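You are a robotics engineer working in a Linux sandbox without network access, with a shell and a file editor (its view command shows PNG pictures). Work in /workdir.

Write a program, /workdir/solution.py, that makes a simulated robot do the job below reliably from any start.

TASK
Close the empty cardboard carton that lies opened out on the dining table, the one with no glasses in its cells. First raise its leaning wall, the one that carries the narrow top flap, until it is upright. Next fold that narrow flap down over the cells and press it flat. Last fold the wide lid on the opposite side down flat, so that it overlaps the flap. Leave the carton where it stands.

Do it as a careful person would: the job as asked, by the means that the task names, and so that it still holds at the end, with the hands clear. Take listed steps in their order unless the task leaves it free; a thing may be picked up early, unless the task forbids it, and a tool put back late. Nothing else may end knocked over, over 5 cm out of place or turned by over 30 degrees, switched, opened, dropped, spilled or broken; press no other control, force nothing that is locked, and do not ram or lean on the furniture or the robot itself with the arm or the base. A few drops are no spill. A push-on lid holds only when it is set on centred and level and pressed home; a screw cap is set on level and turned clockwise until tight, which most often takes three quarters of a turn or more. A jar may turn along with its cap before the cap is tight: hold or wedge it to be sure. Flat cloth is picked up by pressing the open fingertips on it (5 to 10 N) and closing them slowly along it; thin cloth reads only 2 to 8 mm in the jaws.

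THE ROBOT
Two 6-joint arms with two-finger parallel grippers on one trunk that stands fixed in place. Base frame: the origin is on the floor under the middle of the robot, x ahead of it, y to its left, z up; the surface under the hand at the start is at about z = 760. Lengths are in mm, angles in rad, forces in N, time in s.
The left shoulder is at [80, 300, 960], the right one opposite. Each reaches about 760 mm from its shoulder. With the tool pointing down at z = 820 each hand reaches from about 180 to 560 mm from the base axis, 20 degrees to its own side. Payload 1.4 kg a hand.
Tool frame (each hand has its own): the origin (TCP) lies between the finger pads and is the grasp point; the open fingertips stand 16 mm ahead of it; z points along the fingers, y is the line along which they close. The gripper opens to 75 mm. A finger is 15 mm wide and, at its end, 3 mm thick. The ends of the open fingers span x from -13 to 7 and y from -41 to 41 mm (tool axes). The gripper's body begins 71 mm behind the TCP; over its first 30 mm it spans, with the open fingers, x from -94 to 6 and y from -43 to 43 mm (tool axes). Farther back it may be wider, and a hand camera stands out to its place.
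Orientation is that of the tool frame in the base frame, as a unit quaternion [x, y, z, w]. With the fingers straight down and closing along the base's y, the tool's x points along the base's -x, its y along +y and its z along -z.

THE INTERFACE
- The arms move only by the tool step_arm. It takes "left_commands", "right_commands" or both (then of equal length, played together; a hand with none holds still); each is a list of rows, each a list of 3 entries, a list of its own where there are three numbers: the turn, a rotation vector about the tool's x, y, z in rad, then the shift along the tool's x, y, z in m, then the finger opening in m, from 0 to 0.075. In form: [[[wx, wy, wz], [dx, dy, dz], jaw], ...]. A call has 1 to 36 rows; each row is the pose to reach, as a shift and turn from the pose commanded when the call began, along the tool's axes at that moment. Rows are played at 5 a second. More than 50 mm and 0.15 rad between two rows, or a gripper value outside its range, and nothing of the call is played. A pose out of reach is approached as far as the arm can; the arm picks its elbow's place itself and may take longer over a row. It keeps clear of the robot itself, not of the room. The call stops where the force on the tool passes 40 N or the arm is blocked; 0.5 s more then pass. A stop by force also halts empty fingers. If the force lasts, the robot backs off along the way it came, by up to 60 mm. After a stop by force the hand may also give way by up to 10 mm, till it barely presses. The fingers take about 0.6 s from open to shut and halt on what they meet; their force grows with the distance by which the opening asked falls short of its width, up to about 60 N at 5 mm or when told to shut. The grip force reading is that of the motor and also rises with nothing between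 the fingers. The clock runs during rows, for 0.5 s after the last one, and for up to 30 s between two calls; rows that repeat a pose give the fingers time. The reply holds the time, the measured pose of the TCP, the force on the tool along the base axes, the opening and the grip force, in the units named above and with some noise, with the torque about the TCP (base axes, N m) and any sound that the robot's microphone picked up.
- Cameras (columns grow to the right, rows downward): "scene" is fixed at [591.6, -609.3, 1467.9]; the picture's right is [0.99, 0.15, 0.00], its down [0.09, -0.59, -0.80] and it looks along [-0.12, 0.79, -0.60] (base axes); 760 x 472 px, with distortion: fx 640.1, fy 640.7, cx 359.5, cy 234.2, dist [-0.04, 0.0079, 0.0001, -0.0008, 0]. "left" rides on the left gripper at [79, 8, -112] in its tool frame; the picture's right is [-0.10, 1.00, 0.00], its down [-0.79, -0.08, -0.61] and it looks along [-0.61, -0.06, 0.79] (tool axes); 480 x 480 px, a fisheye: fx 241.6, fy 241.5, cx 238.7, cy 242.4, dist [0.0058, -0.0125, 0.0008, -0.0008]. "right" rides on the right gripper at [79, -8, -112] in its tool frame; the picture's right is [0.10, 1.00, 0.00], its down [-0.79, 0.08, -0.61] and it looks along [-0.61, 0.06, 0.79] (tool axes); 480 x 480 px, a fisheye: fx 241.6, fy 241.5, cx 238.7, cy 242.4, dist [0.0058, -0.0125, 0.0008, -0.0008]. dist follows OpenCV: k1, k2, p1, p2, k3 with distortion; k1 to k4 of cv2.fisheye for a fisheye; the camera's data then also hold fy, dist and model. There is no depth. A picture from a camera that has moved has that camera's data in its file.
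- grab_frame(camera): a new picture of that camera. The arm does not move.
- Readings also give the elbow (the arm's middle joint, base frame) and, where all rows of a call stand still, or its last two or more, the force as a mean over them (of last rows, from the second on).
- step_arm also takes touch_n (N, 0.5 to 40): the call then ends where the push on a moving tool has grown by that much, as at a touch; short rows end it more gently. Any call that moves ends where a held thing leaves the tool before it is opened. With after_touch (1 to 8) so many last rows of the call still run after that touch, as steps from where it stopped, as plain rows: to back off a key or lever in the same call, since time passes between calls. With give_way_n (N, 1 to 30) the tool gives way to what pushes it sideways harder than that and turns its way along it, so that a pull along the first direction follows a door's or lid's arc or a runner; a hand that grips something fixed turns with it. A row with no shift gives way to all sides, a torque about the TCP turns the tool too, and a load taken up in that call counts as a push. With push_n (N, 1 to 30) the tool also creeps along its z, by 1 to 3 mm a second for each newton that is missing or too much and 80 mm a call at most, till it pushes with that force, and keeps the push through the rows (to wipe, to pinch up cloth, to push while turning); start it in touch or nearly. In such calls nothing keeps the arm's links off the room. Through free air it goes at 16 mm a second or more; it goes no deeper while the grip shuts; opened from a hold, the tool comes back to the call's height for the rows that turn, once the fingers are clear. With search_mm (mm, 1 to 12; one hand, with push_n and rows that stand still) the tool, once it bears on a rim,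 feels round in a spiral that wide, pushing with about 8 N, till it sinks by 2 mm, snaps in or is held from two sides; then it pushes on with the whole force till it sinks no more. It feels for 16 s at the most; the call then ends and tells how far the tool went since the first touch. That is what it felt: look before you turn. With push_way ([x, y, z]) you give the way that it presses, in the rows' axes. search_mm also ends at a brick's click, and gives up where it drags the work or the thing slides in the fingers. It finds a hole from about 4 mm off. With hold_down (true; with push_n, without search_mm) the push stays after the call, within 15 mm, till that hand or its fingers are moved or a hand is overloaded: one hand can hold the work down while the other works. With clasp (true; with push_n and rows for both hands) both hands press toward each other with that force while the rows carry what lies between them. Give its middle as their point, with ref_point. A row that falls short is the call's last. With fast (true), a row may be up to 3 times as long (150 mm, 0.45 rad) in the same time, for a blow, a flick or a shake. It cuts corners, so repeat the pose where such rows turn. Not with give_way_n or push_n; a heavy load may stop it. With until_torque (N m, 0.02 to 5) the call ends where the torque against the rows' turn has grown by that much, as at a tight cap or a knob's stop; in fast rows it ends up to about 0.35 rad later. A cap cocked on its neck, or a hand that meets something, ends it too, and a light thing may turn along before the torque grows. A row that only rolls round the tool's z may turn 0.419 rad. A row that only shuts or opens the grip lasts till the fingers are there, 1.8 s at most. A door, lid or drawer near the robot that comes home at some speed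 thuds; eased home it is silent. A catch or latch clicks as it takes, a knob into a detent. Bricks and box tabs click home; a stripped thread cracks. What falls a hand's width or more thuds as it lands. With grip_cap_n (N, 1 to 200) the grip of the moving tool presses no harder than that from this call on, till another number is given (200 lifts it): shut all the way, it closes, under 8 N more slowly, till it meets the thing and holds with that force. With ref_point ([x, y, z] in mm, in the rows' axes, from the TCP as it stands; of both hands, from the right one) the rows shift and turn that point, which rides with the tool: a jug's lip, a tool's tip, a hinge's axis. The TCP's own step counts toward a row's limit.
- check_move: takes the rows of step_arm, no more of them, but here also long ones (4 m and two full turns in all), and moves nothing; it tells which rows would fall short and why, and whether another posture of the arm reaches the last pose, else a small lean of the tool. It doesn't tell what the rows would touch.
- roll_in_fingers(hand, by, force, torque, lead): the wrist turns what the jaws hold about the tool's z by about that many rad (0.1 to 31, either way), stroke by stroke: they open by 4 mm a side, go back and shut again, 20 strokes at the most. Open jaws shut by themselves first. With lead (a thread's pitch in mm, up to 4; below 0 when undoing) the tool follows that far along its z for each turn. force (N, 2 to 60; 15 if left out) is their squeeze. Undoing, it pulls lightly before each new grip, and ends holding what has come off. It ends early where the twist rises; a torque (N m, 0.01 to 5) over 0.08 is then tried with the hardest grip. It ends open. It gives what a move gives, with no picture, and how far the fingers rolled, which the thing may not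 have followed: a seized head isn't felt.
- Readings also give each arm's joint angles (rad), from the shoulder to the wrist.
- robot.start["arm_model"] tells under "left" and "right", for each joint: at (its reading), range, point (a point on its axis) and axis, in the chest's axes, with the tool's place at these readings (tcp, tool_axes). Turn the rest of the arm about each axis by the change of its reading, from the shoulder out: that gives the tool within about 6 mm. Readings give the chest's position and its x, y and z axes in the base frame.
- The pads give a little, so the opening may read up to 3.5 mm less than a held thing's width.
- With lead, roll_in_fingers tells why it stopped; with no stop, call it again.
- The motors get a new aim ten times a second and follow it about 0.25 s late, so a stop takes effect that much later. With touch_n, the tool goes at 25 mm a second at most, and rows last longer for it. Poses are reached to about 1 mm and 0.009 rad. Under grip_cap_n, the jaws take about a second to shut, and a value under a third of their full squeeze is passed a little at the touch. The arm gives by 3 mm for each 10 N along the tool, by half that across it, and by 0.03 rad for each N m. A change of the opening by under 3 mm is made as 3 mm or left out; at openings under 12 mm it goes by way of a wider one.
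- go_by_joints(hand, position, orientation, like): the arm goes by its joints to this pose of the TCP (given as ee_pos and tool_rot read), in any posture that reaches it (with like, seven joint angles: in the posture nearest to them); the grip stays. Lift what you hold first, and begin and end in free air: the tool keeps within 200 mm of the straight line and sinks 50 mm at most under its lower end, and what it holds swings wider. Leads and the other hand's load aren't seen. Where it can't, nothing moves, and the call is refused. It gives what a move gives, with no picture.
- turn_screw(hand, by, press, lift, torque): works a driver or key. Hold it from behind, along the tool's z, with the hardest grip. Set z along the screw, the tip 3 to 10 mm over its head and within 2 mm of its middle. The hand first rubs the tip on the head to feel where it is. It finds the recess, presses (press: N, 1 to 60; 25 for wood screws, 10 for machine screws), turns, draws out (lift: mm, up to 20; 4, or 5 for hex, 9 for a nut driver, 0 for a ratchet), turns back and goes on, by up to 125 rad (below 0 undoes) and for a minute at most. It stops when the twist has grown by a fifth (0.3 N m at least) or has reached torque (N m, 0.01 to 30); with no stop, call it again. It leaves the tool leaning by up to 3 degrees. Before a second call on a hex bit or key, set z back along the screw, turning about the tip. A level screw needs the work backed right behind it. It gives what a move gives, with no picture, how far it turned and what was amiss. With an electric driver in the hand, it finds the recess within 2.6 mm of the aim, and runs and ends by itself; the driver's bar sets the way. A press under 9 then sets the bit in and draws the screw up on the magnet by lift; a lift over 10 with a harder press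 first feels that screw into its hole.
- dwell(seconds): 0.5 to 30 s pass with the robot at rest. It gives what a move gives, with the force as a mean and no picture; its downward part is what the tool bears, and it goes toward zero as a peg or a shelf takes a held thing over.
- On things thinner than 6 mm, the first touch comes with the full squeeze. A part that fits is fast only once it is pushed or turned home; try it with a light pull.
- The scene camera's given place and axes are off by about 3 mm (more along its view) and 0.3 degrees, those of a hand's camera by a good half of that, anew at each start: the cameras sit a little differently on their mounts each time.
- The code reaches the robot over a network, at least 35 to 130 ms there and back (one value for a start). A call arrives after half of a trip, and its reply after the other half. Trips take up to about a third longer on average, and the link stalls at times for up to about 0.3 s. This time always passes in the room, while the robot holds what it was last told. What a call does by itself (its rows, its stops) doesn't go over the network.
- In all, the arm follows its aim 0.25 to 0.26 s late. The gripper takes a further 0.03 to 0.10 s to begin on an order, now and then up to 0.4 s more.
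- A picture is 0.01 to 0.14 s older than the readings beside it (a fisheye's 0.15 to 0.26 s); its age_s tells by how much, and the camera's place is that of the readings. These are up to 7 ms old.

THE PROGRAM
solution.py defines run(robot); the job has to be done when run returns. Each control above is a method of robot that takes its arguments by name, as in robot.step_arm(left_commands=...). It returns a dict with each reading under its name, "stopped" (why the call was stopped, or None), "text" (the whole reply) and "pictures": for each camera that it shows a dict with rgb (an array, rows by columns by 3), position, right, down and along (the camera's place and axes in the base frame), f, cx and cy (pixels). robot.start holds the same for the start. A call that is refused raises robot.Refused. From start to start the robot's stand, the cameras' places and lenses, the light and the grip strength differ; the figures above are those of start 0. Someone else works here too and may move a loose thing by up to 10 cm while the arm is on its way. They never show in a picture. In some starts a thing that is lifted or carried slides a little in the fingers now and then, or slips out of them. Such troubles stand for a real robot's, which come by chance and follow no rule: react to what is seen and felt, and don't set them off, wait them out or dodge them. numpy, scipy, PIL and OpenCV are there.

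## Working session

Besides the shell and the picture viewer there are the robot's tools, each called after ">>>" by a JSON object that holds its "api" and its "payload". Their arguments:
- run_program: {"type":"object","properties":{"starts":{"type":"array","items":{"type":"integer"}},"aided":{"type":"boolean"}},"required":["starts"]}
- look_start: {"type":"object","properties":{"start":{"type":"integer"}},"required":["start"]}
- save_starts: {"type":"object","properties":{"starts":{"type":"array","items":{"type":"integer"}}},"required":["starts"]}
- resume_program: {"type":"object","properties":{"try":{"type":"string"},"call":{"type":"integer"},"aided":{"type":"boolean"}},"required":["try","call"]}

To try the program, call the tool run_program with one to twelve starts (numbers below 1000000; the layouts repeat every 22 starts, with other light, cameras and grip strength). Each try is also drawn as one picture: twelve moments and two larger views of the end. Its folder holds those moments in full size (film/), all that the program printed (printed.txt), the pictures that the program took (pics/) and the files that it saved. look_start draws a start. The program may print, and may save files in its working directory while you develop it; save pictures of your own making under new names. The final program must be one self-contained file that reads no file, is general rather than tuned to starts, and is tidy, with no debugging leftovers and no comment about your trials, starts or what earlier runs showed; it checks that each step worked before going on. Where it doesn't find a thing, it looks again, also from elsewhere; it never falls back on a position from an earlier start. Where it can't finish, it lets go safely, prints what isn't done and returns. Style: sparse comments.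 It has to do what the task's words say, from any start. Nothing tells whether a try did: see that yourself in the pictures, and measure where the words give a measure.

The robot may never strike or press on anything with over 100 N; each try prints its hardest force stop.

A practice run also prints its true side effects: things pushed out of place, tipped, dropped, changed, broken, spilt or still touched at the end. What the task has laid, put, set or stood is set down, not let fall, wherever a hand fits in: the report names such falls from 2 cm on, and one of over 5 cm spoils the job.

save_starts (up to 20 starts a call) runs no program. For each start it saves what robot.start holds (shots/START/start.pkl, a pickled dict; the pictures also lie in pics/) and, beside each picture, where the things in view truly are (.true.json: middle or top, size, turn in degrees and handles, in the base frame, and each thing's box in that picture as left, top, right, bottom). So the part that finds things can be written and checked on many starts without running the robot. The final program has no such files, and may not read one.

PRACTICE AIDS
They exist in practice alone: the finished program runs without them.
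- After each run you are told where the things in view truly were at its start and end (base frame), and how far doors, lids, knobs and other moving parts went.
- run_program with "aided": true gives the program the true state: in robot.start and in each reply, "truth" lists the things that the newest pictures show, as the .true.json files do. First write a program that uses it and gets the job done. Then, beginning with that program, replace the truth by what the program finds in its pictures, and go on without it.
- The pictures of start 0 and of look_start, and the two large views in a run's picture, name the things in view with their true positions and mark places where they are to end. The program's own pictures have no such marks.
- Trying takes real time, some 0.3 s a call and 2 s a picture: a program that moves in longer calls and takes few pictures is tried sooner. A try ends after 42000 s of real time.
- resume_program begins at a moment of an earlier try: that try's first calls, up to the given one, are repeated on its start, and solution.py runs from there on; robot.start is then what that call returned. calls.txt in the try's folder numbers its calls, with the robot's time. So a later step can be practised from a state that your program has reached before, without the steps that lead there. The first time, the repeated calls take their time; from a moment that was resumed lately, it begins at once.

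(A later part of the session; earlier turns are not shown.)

>>> {"api": "run_program", "payload": {"starts": [100,101,102,103,104,105,106,107,108,109,110,111], "aided": false}}

```text
start 100: the program ran to its end; ended at 135 s after 67 calls; force stops 0; side effects: none; picture: runs/017_start100/film.png
truly, at the start (base frame, mm): shelf carton front wall middle [520.0, 88.0, 785.0], turned to 45.2 degrees (shut 0.0, open 90.0); shelf carton top flap middle [490.0, 118.0, 827.0], turned to 90.0 degrees (shut 0.0, open 100.0); shelf carton lid middle [659.0, -51.0, 892.0], turned to 100.0 degrees (shut 0.0, open 100.0); shelf carton slotted tuck middle [482.0, 126.0, 853.0], turned to 0.0 degrees (shut 0.0, open 80.0); round tray middle [587.0, -346.0, 772.0], turned -135.0 degrees; shelf carton middle [594.0, 14.0, 793.0], turned -135.0 degrees; shelf carton back wall middle [652.0, -43.0, 796.0], turned to 0.0 degrees (shut 0.0, open 90.0); coaster middle [742.0, -530.0, 763.0], turned -135.0 degrees; coaster middle [665.0, -636.0, 763.0], turned -115.0 degrees
truly, at the end (base frame, mm): shelf carton front wall middle [537.0, 71.0, 795.0], turned to 0.0 degrees (shut 0.0, open 90.0); shelf carton top flap middle [555.0, 52.0, 828.0], turned to -0.0 degrees (shut 0.0, open 100.0); shelf carton lid middle [607.0, -1.0, 830.0], turned to -0.0 degrees (shut 0.0, open 100.0); round tray middle [587.0, -346.0, 772.0], turned -135.0 degrees; shelf carton middle [594.0, 13.0, 793.0], turned -136.0 degrees; shelf carton back wall middle [650.0, -46.0, 796.0], turned to -0.0 degrees (shut 0.0, open 90.0)
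truly, parts that move: shelf carton front wall turns from 0 (shut) to 90 (open) degrees: 45.2 at the start, -0 to 45.5 on the way, 0 at the end; shelf carton top flap turns from 0 (shut) to 100 (open) degrees: 90 at the start, -0 to 90.1 on the way, -0 at the end; shelf carton lid turns from 0 (shut) to 100 (open) degrees: 100 at the start, -0 to 100.4 on the way, -0 at the end; shelf carton slotted tuck turns from 0 (shut) to 80 (open) degrees: 0 at the start, 0 to 0.1 on the way, 0.1 at the end; shelf carton back wall turns from 0 (shut) to 90 (open) degrees: 0 at the start, 0 to 0.3 on the way, -0 at the end; table carton front wall turns from 0 (shut) to 90 (open) degrees: -0 at the start, -0 to -0 on the way, -0 at the end; table carton top flap turns from 0 (shut) to 100 (open) degrees: -0 at the start, -0 to -0 on the way, -0 at the end

start 101: the program ran to its end; ended at 135 s after 65 calls; force stops 0; side effects: none; picture: runs/017_start101/film.png
truly, at the start (base frame, mm): shelf carton front wall middle [449.0, 18.0, 785.0], turned to 45.2 degrees (shut 0.0, open 90.0); shelf carton top flap middle [419.0, 47.0, 827.0], turned to 90.0 degrees (shut 0.0, open 100.0); shelf carton lid middle [589.0, -122.0, 892.0], turned to 100.0 degrees (shut 0.0, open 100.0); round tray middle [516.0, -417.0, 772.0], turned -135.0 degrees; shelf carton slotted tuck middle [411.0, 56.0, 853.0], turned to 0.0 degrees (shut 0.0, open 80.0); shelf carton back wall middle [581.0, -114.0, 796.0], turned to 0.0 degrees (shut 0.0, open 90.0); shelf carton middle [523.0, -57.0, 793.0], turned -135.0 degrees; coaster middle [672.0, -601.0, 763.0], turned -135.0 degrees; index card middle [778.0, -495.0, 760.0], turned -131.0 degrees
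truly, at the end (base frame, mm): shelf carton front wall middle [467.0, 2.0, 795.0], turned to -0.0 degrees (shut 0.0, open 90.0); shelf carton top flap middle [485.0, -17.0, 828.0], turned to -0.0 degrees (shut 0.0, open 100.0); shelf carton lid middle [537.0, -70.0, 830.0], turned to -0.0 degrees (shut 0.0, open 100.0); round tray middle [516.0, -417.0, 772.0], turned -135.0 degrees; shelf carton back wall middle [581.0, -115.0, 796.0], turned to -0.0 degrees (shut 0.0, open 90.0); shelf carton middle [524.0, -57.0, 793.0], turned -135.0 degrees
truly, parts that move: shelf carton front wall turns from 0 (shut) to 90 (open) degrees: 45.2 at the start, -0 to 45.5 on the way, -0 at the end; shelf carton top flap turns from 0 (shut) to 100 (open) degrees: 90 at the start, -0 to 90.1 on the way, -0 at the end; shelf carton lid turns from 0 (shut) to 100 (open) degrees: 100 at the start, -0 to 100.4 on the way, -0 at the end; shelf carton slotted tuck turns from 0 (shut) to 80 (open) degrees: 0 at the start, 0 to 0.1 on the way, 0.1 at the end; shelf carton back wall turns from 0 (shut) to 90 (open) degrees: 0 at the start, 0 to 0.3 on the way, -0 at the end; table carton front wall turns from 0 (shut) to 90 (open) degrees: -0 at the start, -0 to -0 on the way, -0 at the end; table carton top flap turns from 0 (shut) to 100 (open) degrees: -0 at the start, -0 to -0 on the way, -0 at the end

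start 102: the program ran to its end; ended at 128 s after 65 calls; force stops 0; side effects: none; picture: runs/017_start102/film.png
truly, at the start (base frame, mm): shelf carton front wall middle [484.0, 53.0, 785.0], turned to 45.2 degrees (shut 0.0, open 90.0); shelf carton top flap middle [455.0, 83.0, 827.0], turned to 90.0 degrees (shut 0.0, open 100.0); shelf carton lid middle [624.0, -87.0, 892.0], turned to 100.0 degrees (shut 0.0, open 100.0); round tray middle [552.0, -382.0, 772.0], turned -135.0 degrees; shelf carton slotted tuck middle [446.0, 91.0, 853.0], turned to 0.0 degrees (shut 0.0, open 80.0); shelf carton back wall middle [616.0, -79.0, 796.0], turned to 0.0 degrees (shut 0.0, open 90.0); shelf carton middle [559.0, -21.0, 793.0], turned -135.0 degrees; coaster middle [707.0, -566.0, 763.0], turned -135.0 degrees
truly, at the end (base frame, mm): shelf carton front wall middle [505.0, 33.0, 795.0], turned to 0.0 degrees (shut 0.0, open 90.0); shelf carton top flap middle [524.0, 14.0, 828.0], turned to -0.0 degrees (shut 0.0, open 100.0); shelf carton lid middle [576.0, -38.0, 830.0], turned to -0.0 degrees (shut 0.0, open 100.0); round tray middle [552.0, -382.0, 772.0], turned -135.0 degrees; shelf carton back wall middle [619.0, -83.0, 796.0], turned to -0.0 degrees (shut 0.0, open 90.0); shelf carton middle [562.0, -25.0, 793.0], turned -135.0 degrees; coaster middle [707.0, -566.0, 763.0], turned -135.0 degrees
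truly, parts that move: shelf carton front wall turns from 0 (shut) to 90 (open) degrees: 45.2 at the start, -0 to 45.3 on the way, 0 at the end; shelf carton top flap turns from 0 (shut) to 100 (open) degrees: 90 at the start, -0 to 90.1 on the way, -0 at the end; shelf carton lid turns from 0 (shut) to 100 (open) degrees: 100 at the start, -0 to 100.4 on the way, -0 at the end; shelf carton slotted tuck turns from 0 (shut) to 80 (open) degrees: 0 at the start, 0 to 0.1 on the way, 0.1 at the end; shelf carton back wall turns from 0 (shut) to 90 (open) degrees: 0 at the start, 0 to 0.3 on the way, -0 at the end; table carton front wall turns from 0 (shut) to 90 (open) degrees: -0 at the start, -0 to -0 on the way, -0 at the end; table carton top flap turns from 0 (shut) to 100 (open) degrees: -0 at the start, -0 to -0 on the way, -0 at the end

start 103: the program ran to its end; ended at 126 s after 67 calls; force stops 0; side effects: none; picture: runs/017_start103/film.png
truly, at the start (base frame, mm): shelf carton front wall middle [449.0, 18.0, 785.0], turned to 45.2 degrees (shut 0.0, open 90.0); shelf carton top flap middle [419.0, 47.0, 827.0], turned to 90.0 degrees (shut 0.0, open 100.0); shelf carton lid middle [589.0, -122.0, 892.0], turned to 100.0 degrees (shut 0.0, open 100.0); round tray middle [516.0, -417.0, 772.0], turned -135.0 degrees; shelf carton slotted tuck middle [411.0, 56.0, 853.0], turned to 0.0 degrees (shut 0.0, open 80.0); shelf carton back wall middle [581.0, -114.0, 796.0], turned to 0.0 degrees (shut 0.0, open 90.0); shelf carton middle [523.0, -57.0, 793.0], turned -135.0 degrees; coaster middle [672.0, -601.0, 763.0], turned -135.0 degrees
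truly, at the end (base frame, mm): shelf carton front wall middle [468.0, 0.0, 795.0], turned to 0.0 degrees (shut 0.0, open 90.0); shelf carton top flap middle [487.0, -19.0, 828.0], turned to -0.0 degrees (shut 0.0, open 100.0); shelf carton lid middle [538.0, -72.0, 830.0], turned to -0.0 degrees (shut 0.0, open 100.0); round tray middle [516.0, -417.0, 772.0], turned -135.0 degrees; shelf carton back wall middle [582.0, -117.0, 796.0], turned to -0.0 degrees (shut 0.0, open 90.0); shelf carton middle [525.0, -58.0, 793.0], turned -136.0 degrees
truly, parts that move: shelf carton front wall turns from 0 (shut) to 90 (open) degrees: 45.2 at the start, -0 to 45.3 on the way, 0 at the end; shelf carton top flap turns from 0 (shut) to 100 (open) degrees: 90 at the start, -0 to 90.1 on the way, -0 at the end; shelf carton lid turns from 0 (shut) to 100 (open) degrees: 100 at the start, -0 to 100.4 on the way, -0 at the end; shelf carton slotted tuck turns from 0 (shut) to 80 (open) degrees: 0 at the start, 0 to 0.1 on the way, 0.1 at the end; shelf carton back wall turns from 0 (shut) to 90 (open) degrees: 0 at the start, 0 to 0.3 on the way, -0 at the end; table carton front wall turns from 0 (shut) to 90 (open) degrees: -0 at the start, -0 to -0 on the way, -0 at the end; table carton top flap turns from 0 (shut) to 100 (open) degrees: -0 at the start, -0 to -0 on the way, -0 at the end

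start 104: the program ran to its end; ended at 168 s after 70 calls; force stops 0; side effects: none; picture: runs/017_start104/film.png
truly, at the start (base frame, mm): shelf carton front wall middle [484.0, 53.0, 785.0], turned to 45.2 degrees (shut 0.0, open 90.0); shelf carton top flap middle [455.0, 83.0, 827.0], turned to 90.0 degrees (shut 0.0, open 100.0); shelf carton lid middle [624.0, -87.0, 892.0], turned to 100.0 degrees (shut 0.0, open 100.0); round tray middle [552.0, -382.0, 772.0], turned -135.0 degrees; shelf carton slotted tuck middle [446.0, 91.0, 853.0], turned to 0.0 degrees (shut 0.0, open 80.0); shelf carton back wall middle [616.0, -79.0, 796.0], turned to 0.0 degrees (shut 0.0, open 90.0); shelf carton middle [559.0, -21.0, 793.0], turned -135.0 degrees; coaster middle [707.0, -566.0, 763.0], turned -135.0 degrees
truly, at the end (base frame, mm): shelf carton front wall middle [500.0, 17.0, 795.0], turned to -0.0 degrees (shut 0.0, open 90.0); shelf carton top flap middle [518.0, -2.0, 828.0], turned to -0.0 degrees (shut 0.0, open 100.0); shelf carton lid middle [568.0, -57.0, 830.0], turned to -0.0 degrees (shut 0.0, open 100.0); round tray middle [552.0, -382.0, 772.0], turned -135.0 degrees; shelf carton back wall middle [610.0, -103.0, 796.0], turned to -0.0 degrees (shut 0.0, open 90.0); shelf carton middle [555.0, -43.0, 793.0], turned -137.0 degrees; coaster middle [707.0, -566.0, 763.0], turned -135.0 degrees
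truly, parts that move: shelf carton front wall turns from 0 (shut) to 90 (open) degrees: 45.2 at the start, -0 to 46.3 on the way, -0 at the end; shelf carton top flap turns from 0 (shut) to 100 (open) degrees: 90 at the start, -0 to 90.3 on the way, -0 at the end; shelf carton lid turns from 0 (shut) to 100 (open) degrees: 100 at the start, -0 to 100.5 on the way, -0 at the end; shelf carton slotted tuck turns from 0 (shut) to 80 (open) degrees: 0 at the start, 0 to 0.1 on the way, 0.1 at the end; shelf carton back wall turns from 0 (shut) to 90 (open) degrees: 0 at the start, 0 to 0.5 on the way, -0 at the end; table carton front wall turns from 0 (shut) to 90 (open) degrees: -0 at the start, -0 to -0 on the way, -0 at the end; table carton top flap turns from 0 (shut) to 100 (open) degrees: -0 at the start, -0 to -0 on the way, -0 at the end

start 105: the program ran to its end; ended at 134 s after 70 calls; force stops 0; side effects: none; picture: runs/017_start105/film.png
truly, at the start (base frame, mm): shelf carton front wall middle [484.0, 53.0, 785.0], turned to 45.2 degrees (shut 0.0, open 90.0); shelf carton top flap middle [455.0, 83.0, 827.0], turned to 90.0 degrees (shut 0.0, open 100.0); shelf carton lid middle [624.0, -87.0, 892.0], turned to 100.0 degrees (shut 0.0, open 100.0); round tray middle [552.0, -382.0, 772.0], turned -135.0 degrees; shelf carton slotted tuck middle [446.0, 91.0, 853.0], turned to 0.0 degrees (shut 0.0, open 80.0); shelf carton back wall middle [616.0, -79.0, 796.0], turned to 0.0 degrees (shut 0.0, open 90.0); shelf carton middle [559.0, -21.0, 793.0], turned -135.0 degrees; coaster middle [707.0, -566.0, 763.0], turned -135.0 degrees
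truly, at the end (base frame, mm): shelf carton front wall middle [502.0, 38.0, 795.0], turned to 0.0 degrees (shut 0.0, open 90.0); shelf carton top flap middle [520.0, 19.0, 828.0], turned to -0.0 degrees (shut 0.0, open 100.0); shelf carton lid middle [572.0, -34.0, 830.0], turned to -0.0 degrees (shut 0.0, open 100.0); round tray middle [552.0, -382.0, 772.0], turned -135.0 degrees; shelf carton back wall middle [615.0, -79.0, 796.0], turned to -0.0 degrees (shut 0.0, open 90.0); shelf carton middle [558.0, -21.0, 793.0], turned -136.0 degrees
truly, parts that move: shelf carton front wall turns from 0 (shut) to 90 (open) degrees: 45.2 at the start, -0 to 45.6 on the way, 0 at the end; shelf carton top flap turns from 0 (shut) to 100 (open) degrees: 90 at the start, -0 to 90.1 on the way, -0 at the end; shelf carton lid turns from 0 (shut) to 100 (open) degrees: 100 at the start, 0 to 100.5 on the way, -0 at the end; shelf carton slotted tuck turns from 0 (shut) to 80 (open) degrees: 0 at the start, 0 to 0.1 on the way, 0.1 at the end; shelf carton back wall turns from 0 (shut) to 90 (open) degrees: 0 at the start, 0 to 0.5 on the way, -0 at the end; table carton front wall turns from 0 (shut) to 90 (open) degrees: -0 at the start, -0 to -0 on the way, -0 at the end; table carton top flap turns from 0 (shut) to 100 (open) degrees: -0 at the start, -0 to -0 on the way, -0 at the end; table carton slotted tuck turns from 0 (shut) to 80 (open) degrees: 0 at the start, 0 to 0 on the way, 0 at the end

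start 106: the program ran to its end; ended at 131 s after 70 calls; force stops 0; side effects: none; picture: runs/017_start106/film.png
truly, at the start (base frame, mm): shelf carton front wall middle [484.0, 53.0, 785.0], turned to 45.2 degrees (shut 0.0, open 90.0); shelf carton top flap middle [455.0, 83.0, 827.0], turned to 90.0 degrees (shut 0.0, open 100.0); shelf carton lid middle [624.0, -87.0, 892.0], turned to 100.0 degrees (shut 0.0, open 100.0); round tray middle [552.0, -382.0, 772.0], turned -135.0 degrees; shelf carton slotted tuck middle [446.0, 91.0, 853.0], turned to 0.0 degrees (shut 0.0, open 80.0); shelf carton back wall middle [616.0, -79.0, 796.0], turned to 0.0 degrees (shut 0.0, open 90.0); shelf carton middle [559.0, -21.0, 793.0], turned -135.0 degrees; coaster middle [707.0, -566.0, 763.0], turned -135.0 degrees
truly, at the end (base frame, mm): shelf carton front wall middle [501.0, 37.0, 795.0], turned to -0.0 degrees (shut 0.0, open 90.0); shelf carton top flap middle [520.0, 18.0, 828.0], turned to -0.0 degrees (shut 0.0, open 100.0); shelf carton lid middle [572.0, -35.0, 830.0], turned to -0.0 degrees (shut 0.0, open 100.0); round tray middle [552.0, -382.0, 772.0], turned -135.0 degrees; shelf carton back wall middle [616.0, -79.0, 796.0], turned to -0.0 degrees (shut 0.0, open 90.0); shelf carton middle [559.0, -21.0, 793.0], turned -135.0 degrees
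truly, parts that move: shelf carton front wall turns from 0 (shut) to 90 (open) degrees: 45.2 at the start, -0 to 45.4 on the way, -0 at the end; shelf carton top flap turns from 0 (shut) to 100 (open) degrees: 90 at the start, -0 to 90.1 on the way, -0 at the end; shelf carton lid turns from 0 (shut) to 100 (open) degrees: 100 at the start, -0 to 100.4 on the way, -0 at the end; shelf carton slotted tuck turns from 0 (shut) to 80 (open) degrees: 0 at the start, 0 to 0.1 on the way, 0.1 at the end; shelf carton back wall turns from 0 (shut) to 90 (open) degrees: 0 at the start, 0 to 0.3 on the way, -0 at the end; table carton front wall turns from 0 (shut) to 90 (open) degrees: -0 at the start, -0 to -0 on the way, -0 at the end; table carton top flap turns from 0 (shut) to 100 (open) degrees: -0 at the start, -0 to -0 on the way, -0 at the end

start 107: the program ran to its end; ended at 134 s after 70 calls; force stops 0; side effects: none; picture: runs/017_start107/film.png
truly, at the start (base frame, mm): shelf carton front wall middle [484.0, 53.0, 785.0], turned to 45.2 degrees (shut 0.0, open 90.0); shelf carton top flap middle [455.0, 83.0, 827.0], turned to 90.0 degrees (shut 0.0, open 100.0); shelf carton lid middle [624.0, -87.0, 892.0], turned to 100.0 degrees (shut 0.0, open 100.0); round tray middle [552.0, -382.0, 772.0], turned -135.0 degrees; shelf carton slotted tuck middle [446.0, 91.0, 853.0], turned to 0.0 degrees (shut 0.0, open 80.0); shelf carton back wall middle [616.0, -79.0, 796.0], turned to 0.0 degrees (shut 0.0, open 90.0); shelf carton middle [559.0, -21.0, 793.0], turned -135.0 degrees; coaster middle [707.0, -566.0, 763.0], turned -135.0 degrees
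truly, at the end (base frame, mm): shelf carton front wall middle [500.0, 38.0, 795.0], turned to -0.0 degrees (shut 0.0, open 90.0); shelf carton top flap middle [519.0, 19.0, 828.0], turned to -0.0 degrees (shut 0.0, open 100.0); shelf carton lid middle [571.0, -33.0, 830.0], turned to -0.0 degrees (shut 0.0, open 100.0); round tray middle [552.0, -382.0, 772.0], turned -135.0 degrees; shelf carton back wall middle [615.0, -78.0, 796.0], turned to -0.0 degrees (shut 0.0, open 90.0); shelf carton middle [558.0, -20.0, 793.0], turned -135.0 degrees
truly, parts that move: shelf carton front wall turns from 0 (shut) to 90 (open) degrees: 45.2 at the start, -0 to 45.7 on the way, -0 at the end; shelf carton top flap turns from 0 (shut) to 100 (open) degrees: 90 at the start, -0 to 90.1 on the way, -0 at the end; shelf carton lid turns from 0 (shut) to 100 (open) degrees: 100 at the start, -0 to 100.4 on the way, -0 at the end; shelf carton slotted tuck turns from 0 (shut) to 80 (open) degrees: 0 at the start, 0 to 0.1 on the way, 0.1 at the end; shelf carton back wall turns from 0 (shut) to 90 (open) degrees: 0 at the start, 0 to 0.4 on the way, -0 at the end; table carton front wall turns from 0 (shut) to 90 (open) degrees: -0 at the start, -0 to -0 on the way, -0 at the end; table carton top flap turns from 0 (shut) to 100 (open) degrees: -0 at the start, -0 to -0 on the way, -0 at the end; table carton slotted tuck turns from 0 (shut) to 80 (open) degrees: 0 at the start, 0 to 0 on the way, 0 at the end

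start 108: the program ran to its end; ended at 126 s after 67 calls; force stops 0; side effects: none; picture: runs/017_start108/film.png
truly, at the start (base frame, mm): shelf carton front wall middle [484.0, 53.0, 785.0], turned to 45.2 degrees (shut 0.0, open 90.0); shelf carton top flap middle [455.0, 83.0, 827.0], turned to 90.0 degrees (shut 0.0, open 100.0); shelf carton lid middle [624.0, -87.0, 892.0], turned to 100.0 degrees (shut 0.0, open 100.0); round tray middle [552.0, -382.0, 772.0], turned -135.0 degrees; shelf carton slotted tuck middle [446.0, 91.0, 853.0], turned to 0.0 degrees (shut 0.0, open 80.0); shelf carton back wall middle [616.0, -79.0, 796.0], turned to 0.0 degrees (shut 0.0, open 90.0); shelf carton middle [559.0, -21.0, 793.0], turned -135.0 degrees; coaster middle [707.0, -566.0, 763.0], turned -135.0 degrees
truly, at the end (base frame, mm): shelf carton front wall middle [502.0, 36.0, 795.0], turned to -0.0 degrees (shut 0.0, open 90.0); shelf carton top flap middle [521.0, 17.0, 828.0], turned to -0.0 degrees (shut 0.0, open 100.0); shelf carton lid middle [573.0, -36.0, 830.0], turned to -0.0 degrees (shut 0.0, open 100.0); round tray middle [552.0, -382.0, 772.0], turned -135.0 degrees; shelf carton back wall middle [617.0, -80.0, 796.0], turned to -0.0 degrees (shut 0.0, open 90.0); shelf carton middle [559.0, -22.0, 793.0], turned -135.0 degrees
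truly, parts that move: shelf carton front wall turns from 0 (shut) to 90 (open) degrees: 45.2 at the start, -0 to 45.4 on the way, -0 at the end; shelf carton top flap turns from 0 (shut) to 100 (open) degrees: 90 at the start, -0 to 90.1 on the way, -0 at the end; shelf carton lid turns from 0 (shut) to 100 (open) degrees: 100 at the start, -0 to 100.4 on the way, -0 at the end; shelf carton slotted tuck turns from 0 (shut) to 80 (open) degrees: 0 at the start, 0 to 0.1 on the way, 0.1 at the end; shelf carton back wall turns from 0 (shut) to 90 (open) degrees: 0 at the start, 0 to 0.3 on the way, -0 at the end; table carton front wall turns from 0 (shut) to 90 (open) degrees: -0 at the start, -0 to -0 on the way, -0 at the end; table carton top flap turns from 0 (shut) to 100 (open) degrees: -0 at the start, -0 to -0 on the way, -0 at the end

start 109: the program ran to its end; ended at 125 s after 67 calls; force stops 0; side effects: none; picture: runs/017_start109/film.png
truly, at the start (base frame, mm): shelf carton front wall middle [484.0, 53.0, 785.0], turned to 45.2 degrees (shut 0.0, open 90.0); shelf carton top flap middle [455.0, 83.0, 827.0], turned to 90.0 degrees (shut 0.0, open 100.0); shelf carton lid middle [624.0, -87.0, 892.0], turned to 100.0 degrees (shut 0.0, open 100.0); round tray middle [552.0, -382.0, 772.0], turned -135.0 degrees; shelf carton slotted tuck middle [446.0, 91.0, 853.0], turned to 0.0 degrees (shut 0.0, open 80.0); shelf carton back wall middle [616.0, -79.0, 796.0], turned to 0.0 degrees (shut 0.0, open 90.0); shelf carton middle [559.0, -21.0, 793.0], turned -135.0 degrees; coaster middle [707.0, -566.0, 763.0], turned -135.0 degrees
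truly, at the end (base frame, mm): shelf carton front wall middle [501.0, 37.0, 795.0], turned to -0.0 degrees (shut 0.0, open 90.0); shelf carton top flap middle [519.0, 19.0, 828.0], turned to -0.0 degrees (shut 0.0, open 100.0); shelf carton lid middle [571.0, -34.0, 830.0], turned to -0.0 degrees (shut 0.0, open 100.0); round tray middle [552.0, -382.0, 772.0], turned -135.0 degrees; shelf carton back wall middle [615.0, -79.0, 796.0], turned to -0.0 degrees (shut 0.0, open 90.0); shelf carton middle [558.0, -21.0, 793.0], turned -135.0 degrees
truly, parts that move: shelf carton front wall turns from 0 (shut) to 90 (open) degrees: 45.2 at the start, -0 to 45.7 on the way, -0 at the end; shelf carton top flap turns from 0 (shut) to 100 (open) degrees: 90 at the start, -0 to 90.1 on the way, -0 at the end; shelf carton lid turns from 0 (shut) to 100 (open) degrees: 100 at the start, -0 to 100.4 on the way, -0 at the end; shelf carton slotted tuck turns from 0 (shut) to 80 (open) degrees: 0 at the start, 0 to 0.1 on the way, 0.1 at the end; shelf carton back wall turns from 0 (shut) to 90 (open) degrees: 0 at the start, 0 to 0.3 on the way, -0 at the end; table carton front wall turns from 0 (shut) to 90 (open) degrees: -0 at the start, -0 to -0 on the way, -0 at the end; table carton top flap turns from 0 (shut) to 100 (open) degrees: -0 at the start, -0 to -0 on the way, -0 at the end; table carton slotted tuck turns from 0 (shut) to 80 (open) degrees: 0 at the start, 0 to 0 on the way, 0 at the end

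start 110: the program ran to its end; ended at 134 s after 69 calls; force stops 0; side effects: none; picture: runs/017_start110/film.png
truly, at the start (base frame, mm): shelf carton front wall middle [520.0, 88.0, 785.0], turned to 45.2 degrees (shut 0.0, open 90.0); shelf carton top flap middle [490.0, 118.0, 827.0], turned to 90.0 degrees (shut 0.0, open 100.0); shelf carton lid middle [659.0, -51.0, 892.0], turned to 100.0 degrees (shut 0.0, open 100.0); shelf carton slotted tuck middle [482.0, 126.0, 853.0], turned to 0.0 degrees (shut 0.0, open 80.0); round tray middle [587.0, -346.0, 772.0], turned -135.0 degrees; shelf carton middle [594.0, 14.0, 793.0], turned -135.0 degrees; shelf carton back wall middle [652.0, -43.0, 796.0], turned to 0.0 degrees (shut 0.0, open 90.0); coaster middle [742.0, -530.0, 763.0], turned -135.0 degrees; coaster middle [665.0, -636.0, 763.0], turned -115.0 degrees
truly, at the end (base frame, mm): shelf carton front wall middle [539.0, 68.0, 795.0], turned to -0.0 degrees (shut 0.0, open 90.0); shelf carton top flap middle [558.0, 49.0, 828.0], turned to -0.0 degrees (shut 0.0, open 100.0); shelf carton lid middle [609.0, -4.0, 830.0], turned to -0.0 degrees (shut 0.0, open 100.0); round tray middle [587.0, -346.0, 772.0], turned -135.0 degrees; shelf carton back wall middle [653.0, -49.0, 796.0], turned to -0.0 degrees (shut 0.0, open 90.0); shelf carton middle [596.0, 10.0, 793.0], turned -136.0 degrees
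truly, parts that move: shelf carton front wall turns from 0 (shut) to 90 (open) degrees: 45.2 at the start, -0 to 45.5 on the way, -0 at the end; shelf carton top flap turns from 0 (shut) to 100 (open) degrees: 90 at the start, -0 to 90.1 on the way, -0 at the end; shelf carton lid turns from 0 (shut) to 100 (open) degrees: 100 at the start, -0 to 100.5 on the way, -0 at the end; shelf carton slotted tuck turns from 0 (shut) to 80 (open) degrees: 0 at the start, 0 to 0.1 on the way, 0.1 at the end; shelf carton back wall turns from 0 (shut) to 90 (open) degrees: 0 at the start, 0 to 0.5 on the way, -0 at the end; table carton front wall turns from 0 (shut) to 90 (open) degrees: -0 at the start, -0 to -0 on the way, -0 at the end; table carton top flap turns from 0 (shut) to 100 (open) degrees: -0 at the start, -0 to -0 on the way, -0 at the end; table carton slotted tuck turns from 0 (shut) to 80 (open) degrees: 0 at the start, 0 to 0 on the way, 0 at the end

start 111: the program ran to its end; ended at 125 s after 67 calls; force stops 0; side effects: none; picture: runs/017_start111/film.png
truly, at the start (base frame, mm): shelf carton front wall middle [449.0, 18.0, 785.0], turned to 45.2 degrees (shut 0.0, open 90.0); shelf carton top flap middle [419.0, 47.0, 827.0], turned to 90.0 degrees (shut 0.0, open 100.0); shelf carton lid middle [589.0, -122.0, 892.0], turned to 100.0 degrees (shut 0.0, open 100.0); round tray middle [516.0, -417.0, 772.0], turned -135.0 degrees; shelf carton slotted tuck middle [411.0, 56.0, 853.0], turned to 0.0 degrees (shut 0.0, open 80.0); shelf carton back wall middle [581.0, -114.0, 796.0], turned to 0.0 degrees (shut 0.0, open 90.0); shelf carton middle [523.0, -57.0, 793.0], turned -135.0 degrees; coaster middle [672.0,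 -601.0, 763.0], turned -135.0 degrees
truly, at the end (base frame, mm): shelf carton front wall middle [468.0, -2.0, 795.0], turned to -0.0 degrees (shut 0.0, open 90.0); shelf carton top flap middle [487.0, -21.0, 828.0], turned to -0.0 degrees (shut 0.0, open 100.0); shelf carton lid middle [539.0, -74.0, 830.0], turned to -0.0 degrees (shut 0.0, open 100.0); round tray middle [516.0, -417.0, 772.0], turned -135.0 degrees; shelf carton back wall middle [583.0, -118.0, 796.0], turned to -0.0 degrees (shut 0.0, open 90.0); shelf carton middle [526.0, -60.0, 793.0], turned -135.0 degrees
truly, parts that move: shelf carton front wall turns from 0 (shut) to 90 (open) degrees: 45.2 at the start, -0 to 45.4 on the way, -0 at the end; shelf carton top flap turns from 0 (shut) to 100 (open) degrees: 90 at the start, -0 to 90.1 on the way, -0 at the end; shelf carton lid turns from 0 (shut) to 100 (open) degrees: 100 at the start, -0 to 100.4 on the way, -0 at the end; shelf carton slotted tuck turns from 0 (shut) to 80 (open) degrees: 0 at the start, 0 to 0.1 on the way, 0.1 at the end; shelf carton back wall turns from 0 (shut) to 90 (open) degrees: 0 at the start, 0 to 0.4 on the way, -0 at the end; table carton front wall turns from 0 (shut) to 90 (open) degrees: -0 at the start, -0 to -0 on the way, -0 at the end; table carton top flap turns from 0 (shut) to 100 (open) degrees: -0 at the start, -0 to -0 on the way, -0 at the end
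```

View /workdir/runs/017_start104/film.png

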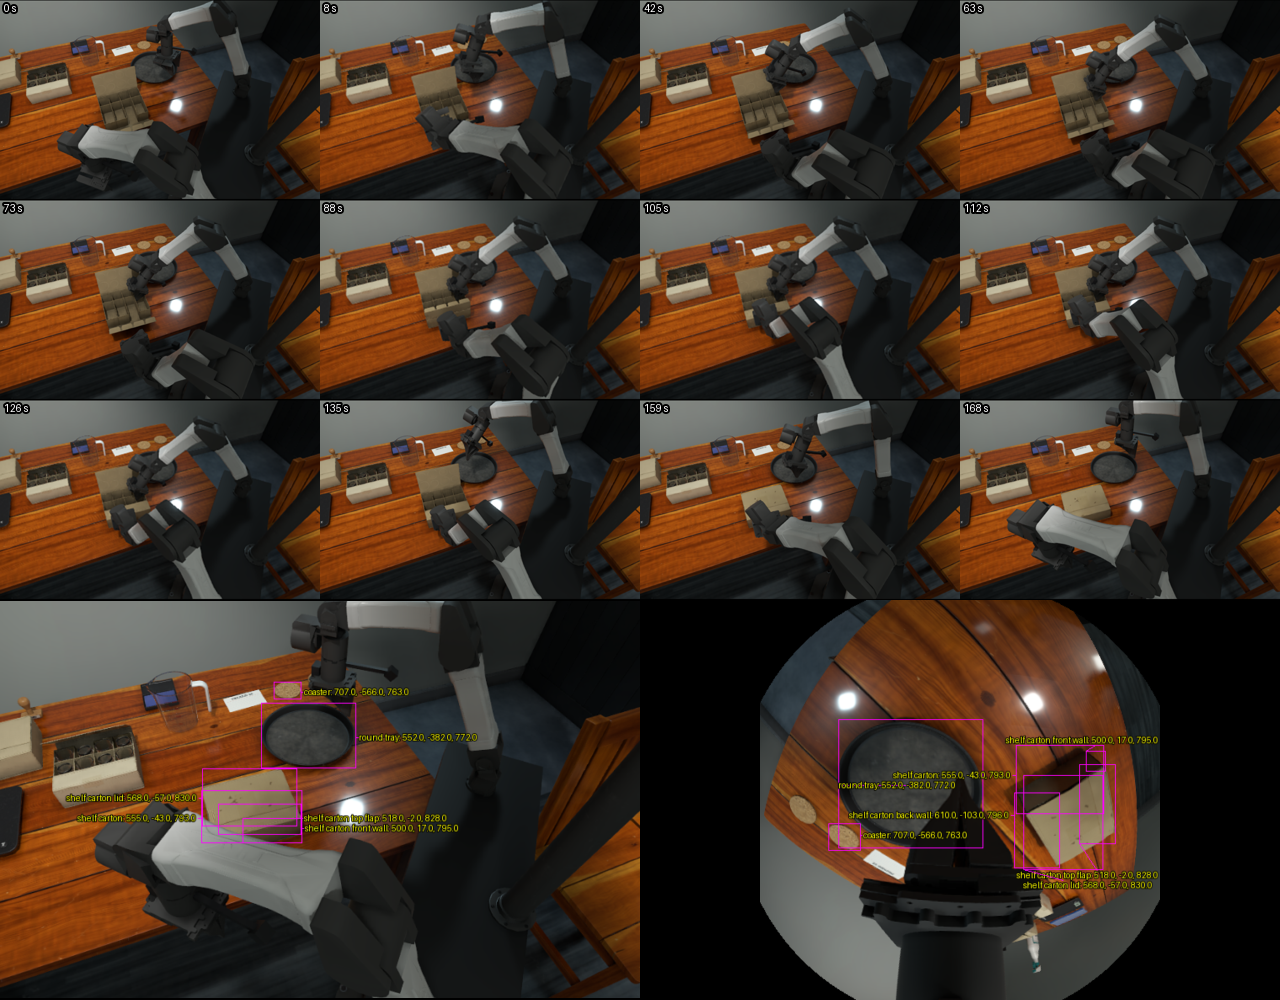

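```bash
cd /workdir/runs/017_start104; ls . film pics; cat printed.txt; cut -c1-200 calls.txt; for d in ../017_*; do echo $d $(wc -c < $d/printed.txt); done
```

```text
.:
calls.txt
film
film.png
pics
printed.txt
solution.py

film:
00_0s.png
01_8s.png
02_42s.png
03_63s.png
04_73s.png
05_88s.png
06_105s.png
07_112s.png
08_126s.png
09_135s.png
10_159s.png
11_168s.png

pics:
000_left.json
000_left.png
000_right.json
000_right.png
000_scene.json
000_scene.png
001_scene.json
001_scene.png
004_scene.json
004_scene.png
005_right.json
005_right.png
006_left.json
006_left.png
009_scene.json
009_scene.png
010_right.json
010_right.png
011_left.json
011_left.png
014_right.json
014_right.png
015_scene.json
015_scene.png
022_scene.json
022_scene.png
023_right.json
023_right.png
024_left.json
024_left.png
032_scene.json
032_scene.png
033_right.json
033_right.png
034_left.json
034_left.png
048_scene.json
048_scene.png
049_right.json
049_right.png
050_left.json
050_left.png
066_scene.json
066_scene.png
067_right.json
067_right.png
068_left.json
068_left.png
080_scene.json
080_scene.png
081_right.json
081_right.png
082_left.json
082_left.png
1 0.1 s grab_frame
2 8.1 s step_arm
3 8.2 s grab_frame
4 8.7 s grab_frame
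5 9.1 s grab_frame
6 41.3 s step_arm
7 41.5 s grab_frame
8 42.0 s grab_frame
9 42.3 s grab_frame
10 62.4 s step_arm
11 62.6 s grab_frame
12 62.9 s grab_frame
13 65.1 s step_arm
14 66.5 s step_arm
15 68.0 s step_arm
16 69.4 s step_arm
17 72.5 s step_arm
18 72.6 s grab_frame
19 73.1 s grab_frame
20 73.4 s grab_frame
21 77.0 s step_arm
22 81.7 s step_arm
23 83.2 s step_arm
24 84.6 s step_arm
25 87.9 s step_arm
26 88.0 s grab_frame
27 88.5 s grab_frame
28 88.8 s grab_frame
29 91.3 s step_arm
30 99.2 s step_arm
31 100.2 s step_arm
32 101.7 s step_arm
33 103.1 s step_arm
34 104.6 s step_arm
35 106.0 s step_arm
36 107.5 s step_arm
37 109.5 s step_arm
38 111.6 s step_arm
39 111.8 s grab_frame
40 112.3 s grab_frame
41 112.6 s grab_frame
42 115.8 s step_arm
43 117.2 s step_arm
44 118.7 s step_arm
45 120.2 s step_arm
46 121.6 s step_arm
47 123.0 s step_arm
48 124.5 s step_arm
49 126.0 s step_arm
50 127.5 s step_arm
51 129.1 s step_arm
52 131.9 s step_arm
53 134.9 s step_arm
54 135.1 s grab_frame
55 135.5 s grab_frame
56 135.8 s grab_frame
57 138.3 s step_arm
58 146.2 s step_arm
59 147.3 s step_arm
60 148.7 s step_arm
61 150.2 s step_arm
62 151.7 s step_arm
63 153.8 s step_arm
64 156.1 s step_arm
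65 158.5 s step_arm
66 158.6 s grab_frame
67 159.1 s grab_frame
68 159.4 s grab_frame
69 163.5 s step_arm
70 167.4 s step_arm
../017_start100 0
../017_start101 0
../017_start102 0
../017_start103 0
../017_start104 0
../017_start105 0
../017_start106 0
../017_start107 0
../017_start108 0
../017_start109 0
../017_start110 0
../017_start111 0
```

```bash
cd /workdir; cp solution.py dev/core_v3.py; cat > solution.py <<'E'
import sys; sys.path.insert(0,'/workdir/dev')
from wrap import run
E
cat runs/017_start104/pics/004_scene.json | head -c 900
```

```text
{"position": [198.8, 457.2, 1582.1], "right": [-0.9111, -0.4121, 0.0], "down": [-0.3188, 0.7049, -0.6336], "along": [0.2611, -0.5773, -0.7737], "f": 477.5, "cx": 359.5, "cy": 234.2, "fy": 478.0, "dist": [-0.04, 0.0079, 0.0001, -0.0008, 0], "model": "radial", "age_s": 0.107}
```

>>> {"api": "run_program", "payload": {"starts": [104], "aided": true}}

```text
start 104: the program ran to its end; ended at 167 s after 72 calls; force stops 0; side effects: none; picture: runs/018_start104/film.png
truly, at the start (base frame, mm): shelf carton front wall middle [484.0, 53.0, 785.0], turned to 45.2 degrees (shut 0.0, open 90.0); shelf carton top flap middle [455.0, 83.0, 827.0], turned to 90.0 degrees (shut 0.0, open 100.0); shelf carton lid middle [624.0, -87.0, 892.0], turned to 100.0 degrees (shut 0.0, open 100.0); round tray middle [552.0, -382.0, 772.0], turned -135.0 degrees; shelf carton slotted tuck middle [446.0, 91.0, 853.0], turned to 0.0 degrees (shut 0.0, open 80.0); shelf carton back wall middle [616.0, -79.0, 796.0], turned to 0.0 degrees (shut 0.0, open 90.0); shelf carton middle [559.0, -21.0, 793.0], turned -135.0 degrees; coaster middle [707.0, -566.0, 763.0], turned -135.0 degrees
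truly, at the end (base frame, mm): shelf carton front wall middle [501.0, 18.0, 795.0], turned to 0.0 degrees (shut 0.0, open 90.0); shelf carton top flap middle [519.0, -2.0, 828.0], turned to -0.0 degrees (shut 0.0, open 100.0); shelf carton lid middle [569.0, -56.0, 830.0], turned to -0.0 degrees (shut 0.0, open 100.0); round tray middle [552.0, -382.0, 772.0], turned -135.0 degrees; shelf carton back wall middle [612.0, -102.0, 796.0], turned to -0.0 degrees (shut 0.0, open 90.0); shelf carton middle [556.0, -42.0, 793.0], turned -137.0 degrees; coaster middle [707.0, -566.0, 763.0], turned -135.0 degrees
truly, parts that move: shelf carton front wall turns from 0 (shut) to 90 (open) degrees: 45.2 at the start, -0 to 46.4 on the way, 0 at the end; shelf carton top flap turns from 0 (shut) to 100 (open) degrees: 90 at the start, -0 to 90.3 on the way, -0 at the end; shelf carton lid turns from 0 (shut) to 100 (open) degrees: 100 at the start, -0 to 100.5 on the way, -0 at the end; shelf carton slotted tuck turns from 0 (shut) to 80 (open) degrees: 0 at the start, 0 to 0.1 on the way, 0.1 at the end; shelf carton back wall turns from 0 (shut) to 90 (open) degrees: 0 at the start, 0 to 0.6 on the way, -0 at the end; table carton front wall turns from 0 (shut) to 90 (open) degrees: -0 at the start, -0 to -0 on the way, -0 at the end; table carton top flap turns from 0 (shut) to 100 (open) degrees: -0 at the start, -0 to -0 on the way, -0 at the end
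/workdir/dev/rec/198_457 cpu 61 []
```

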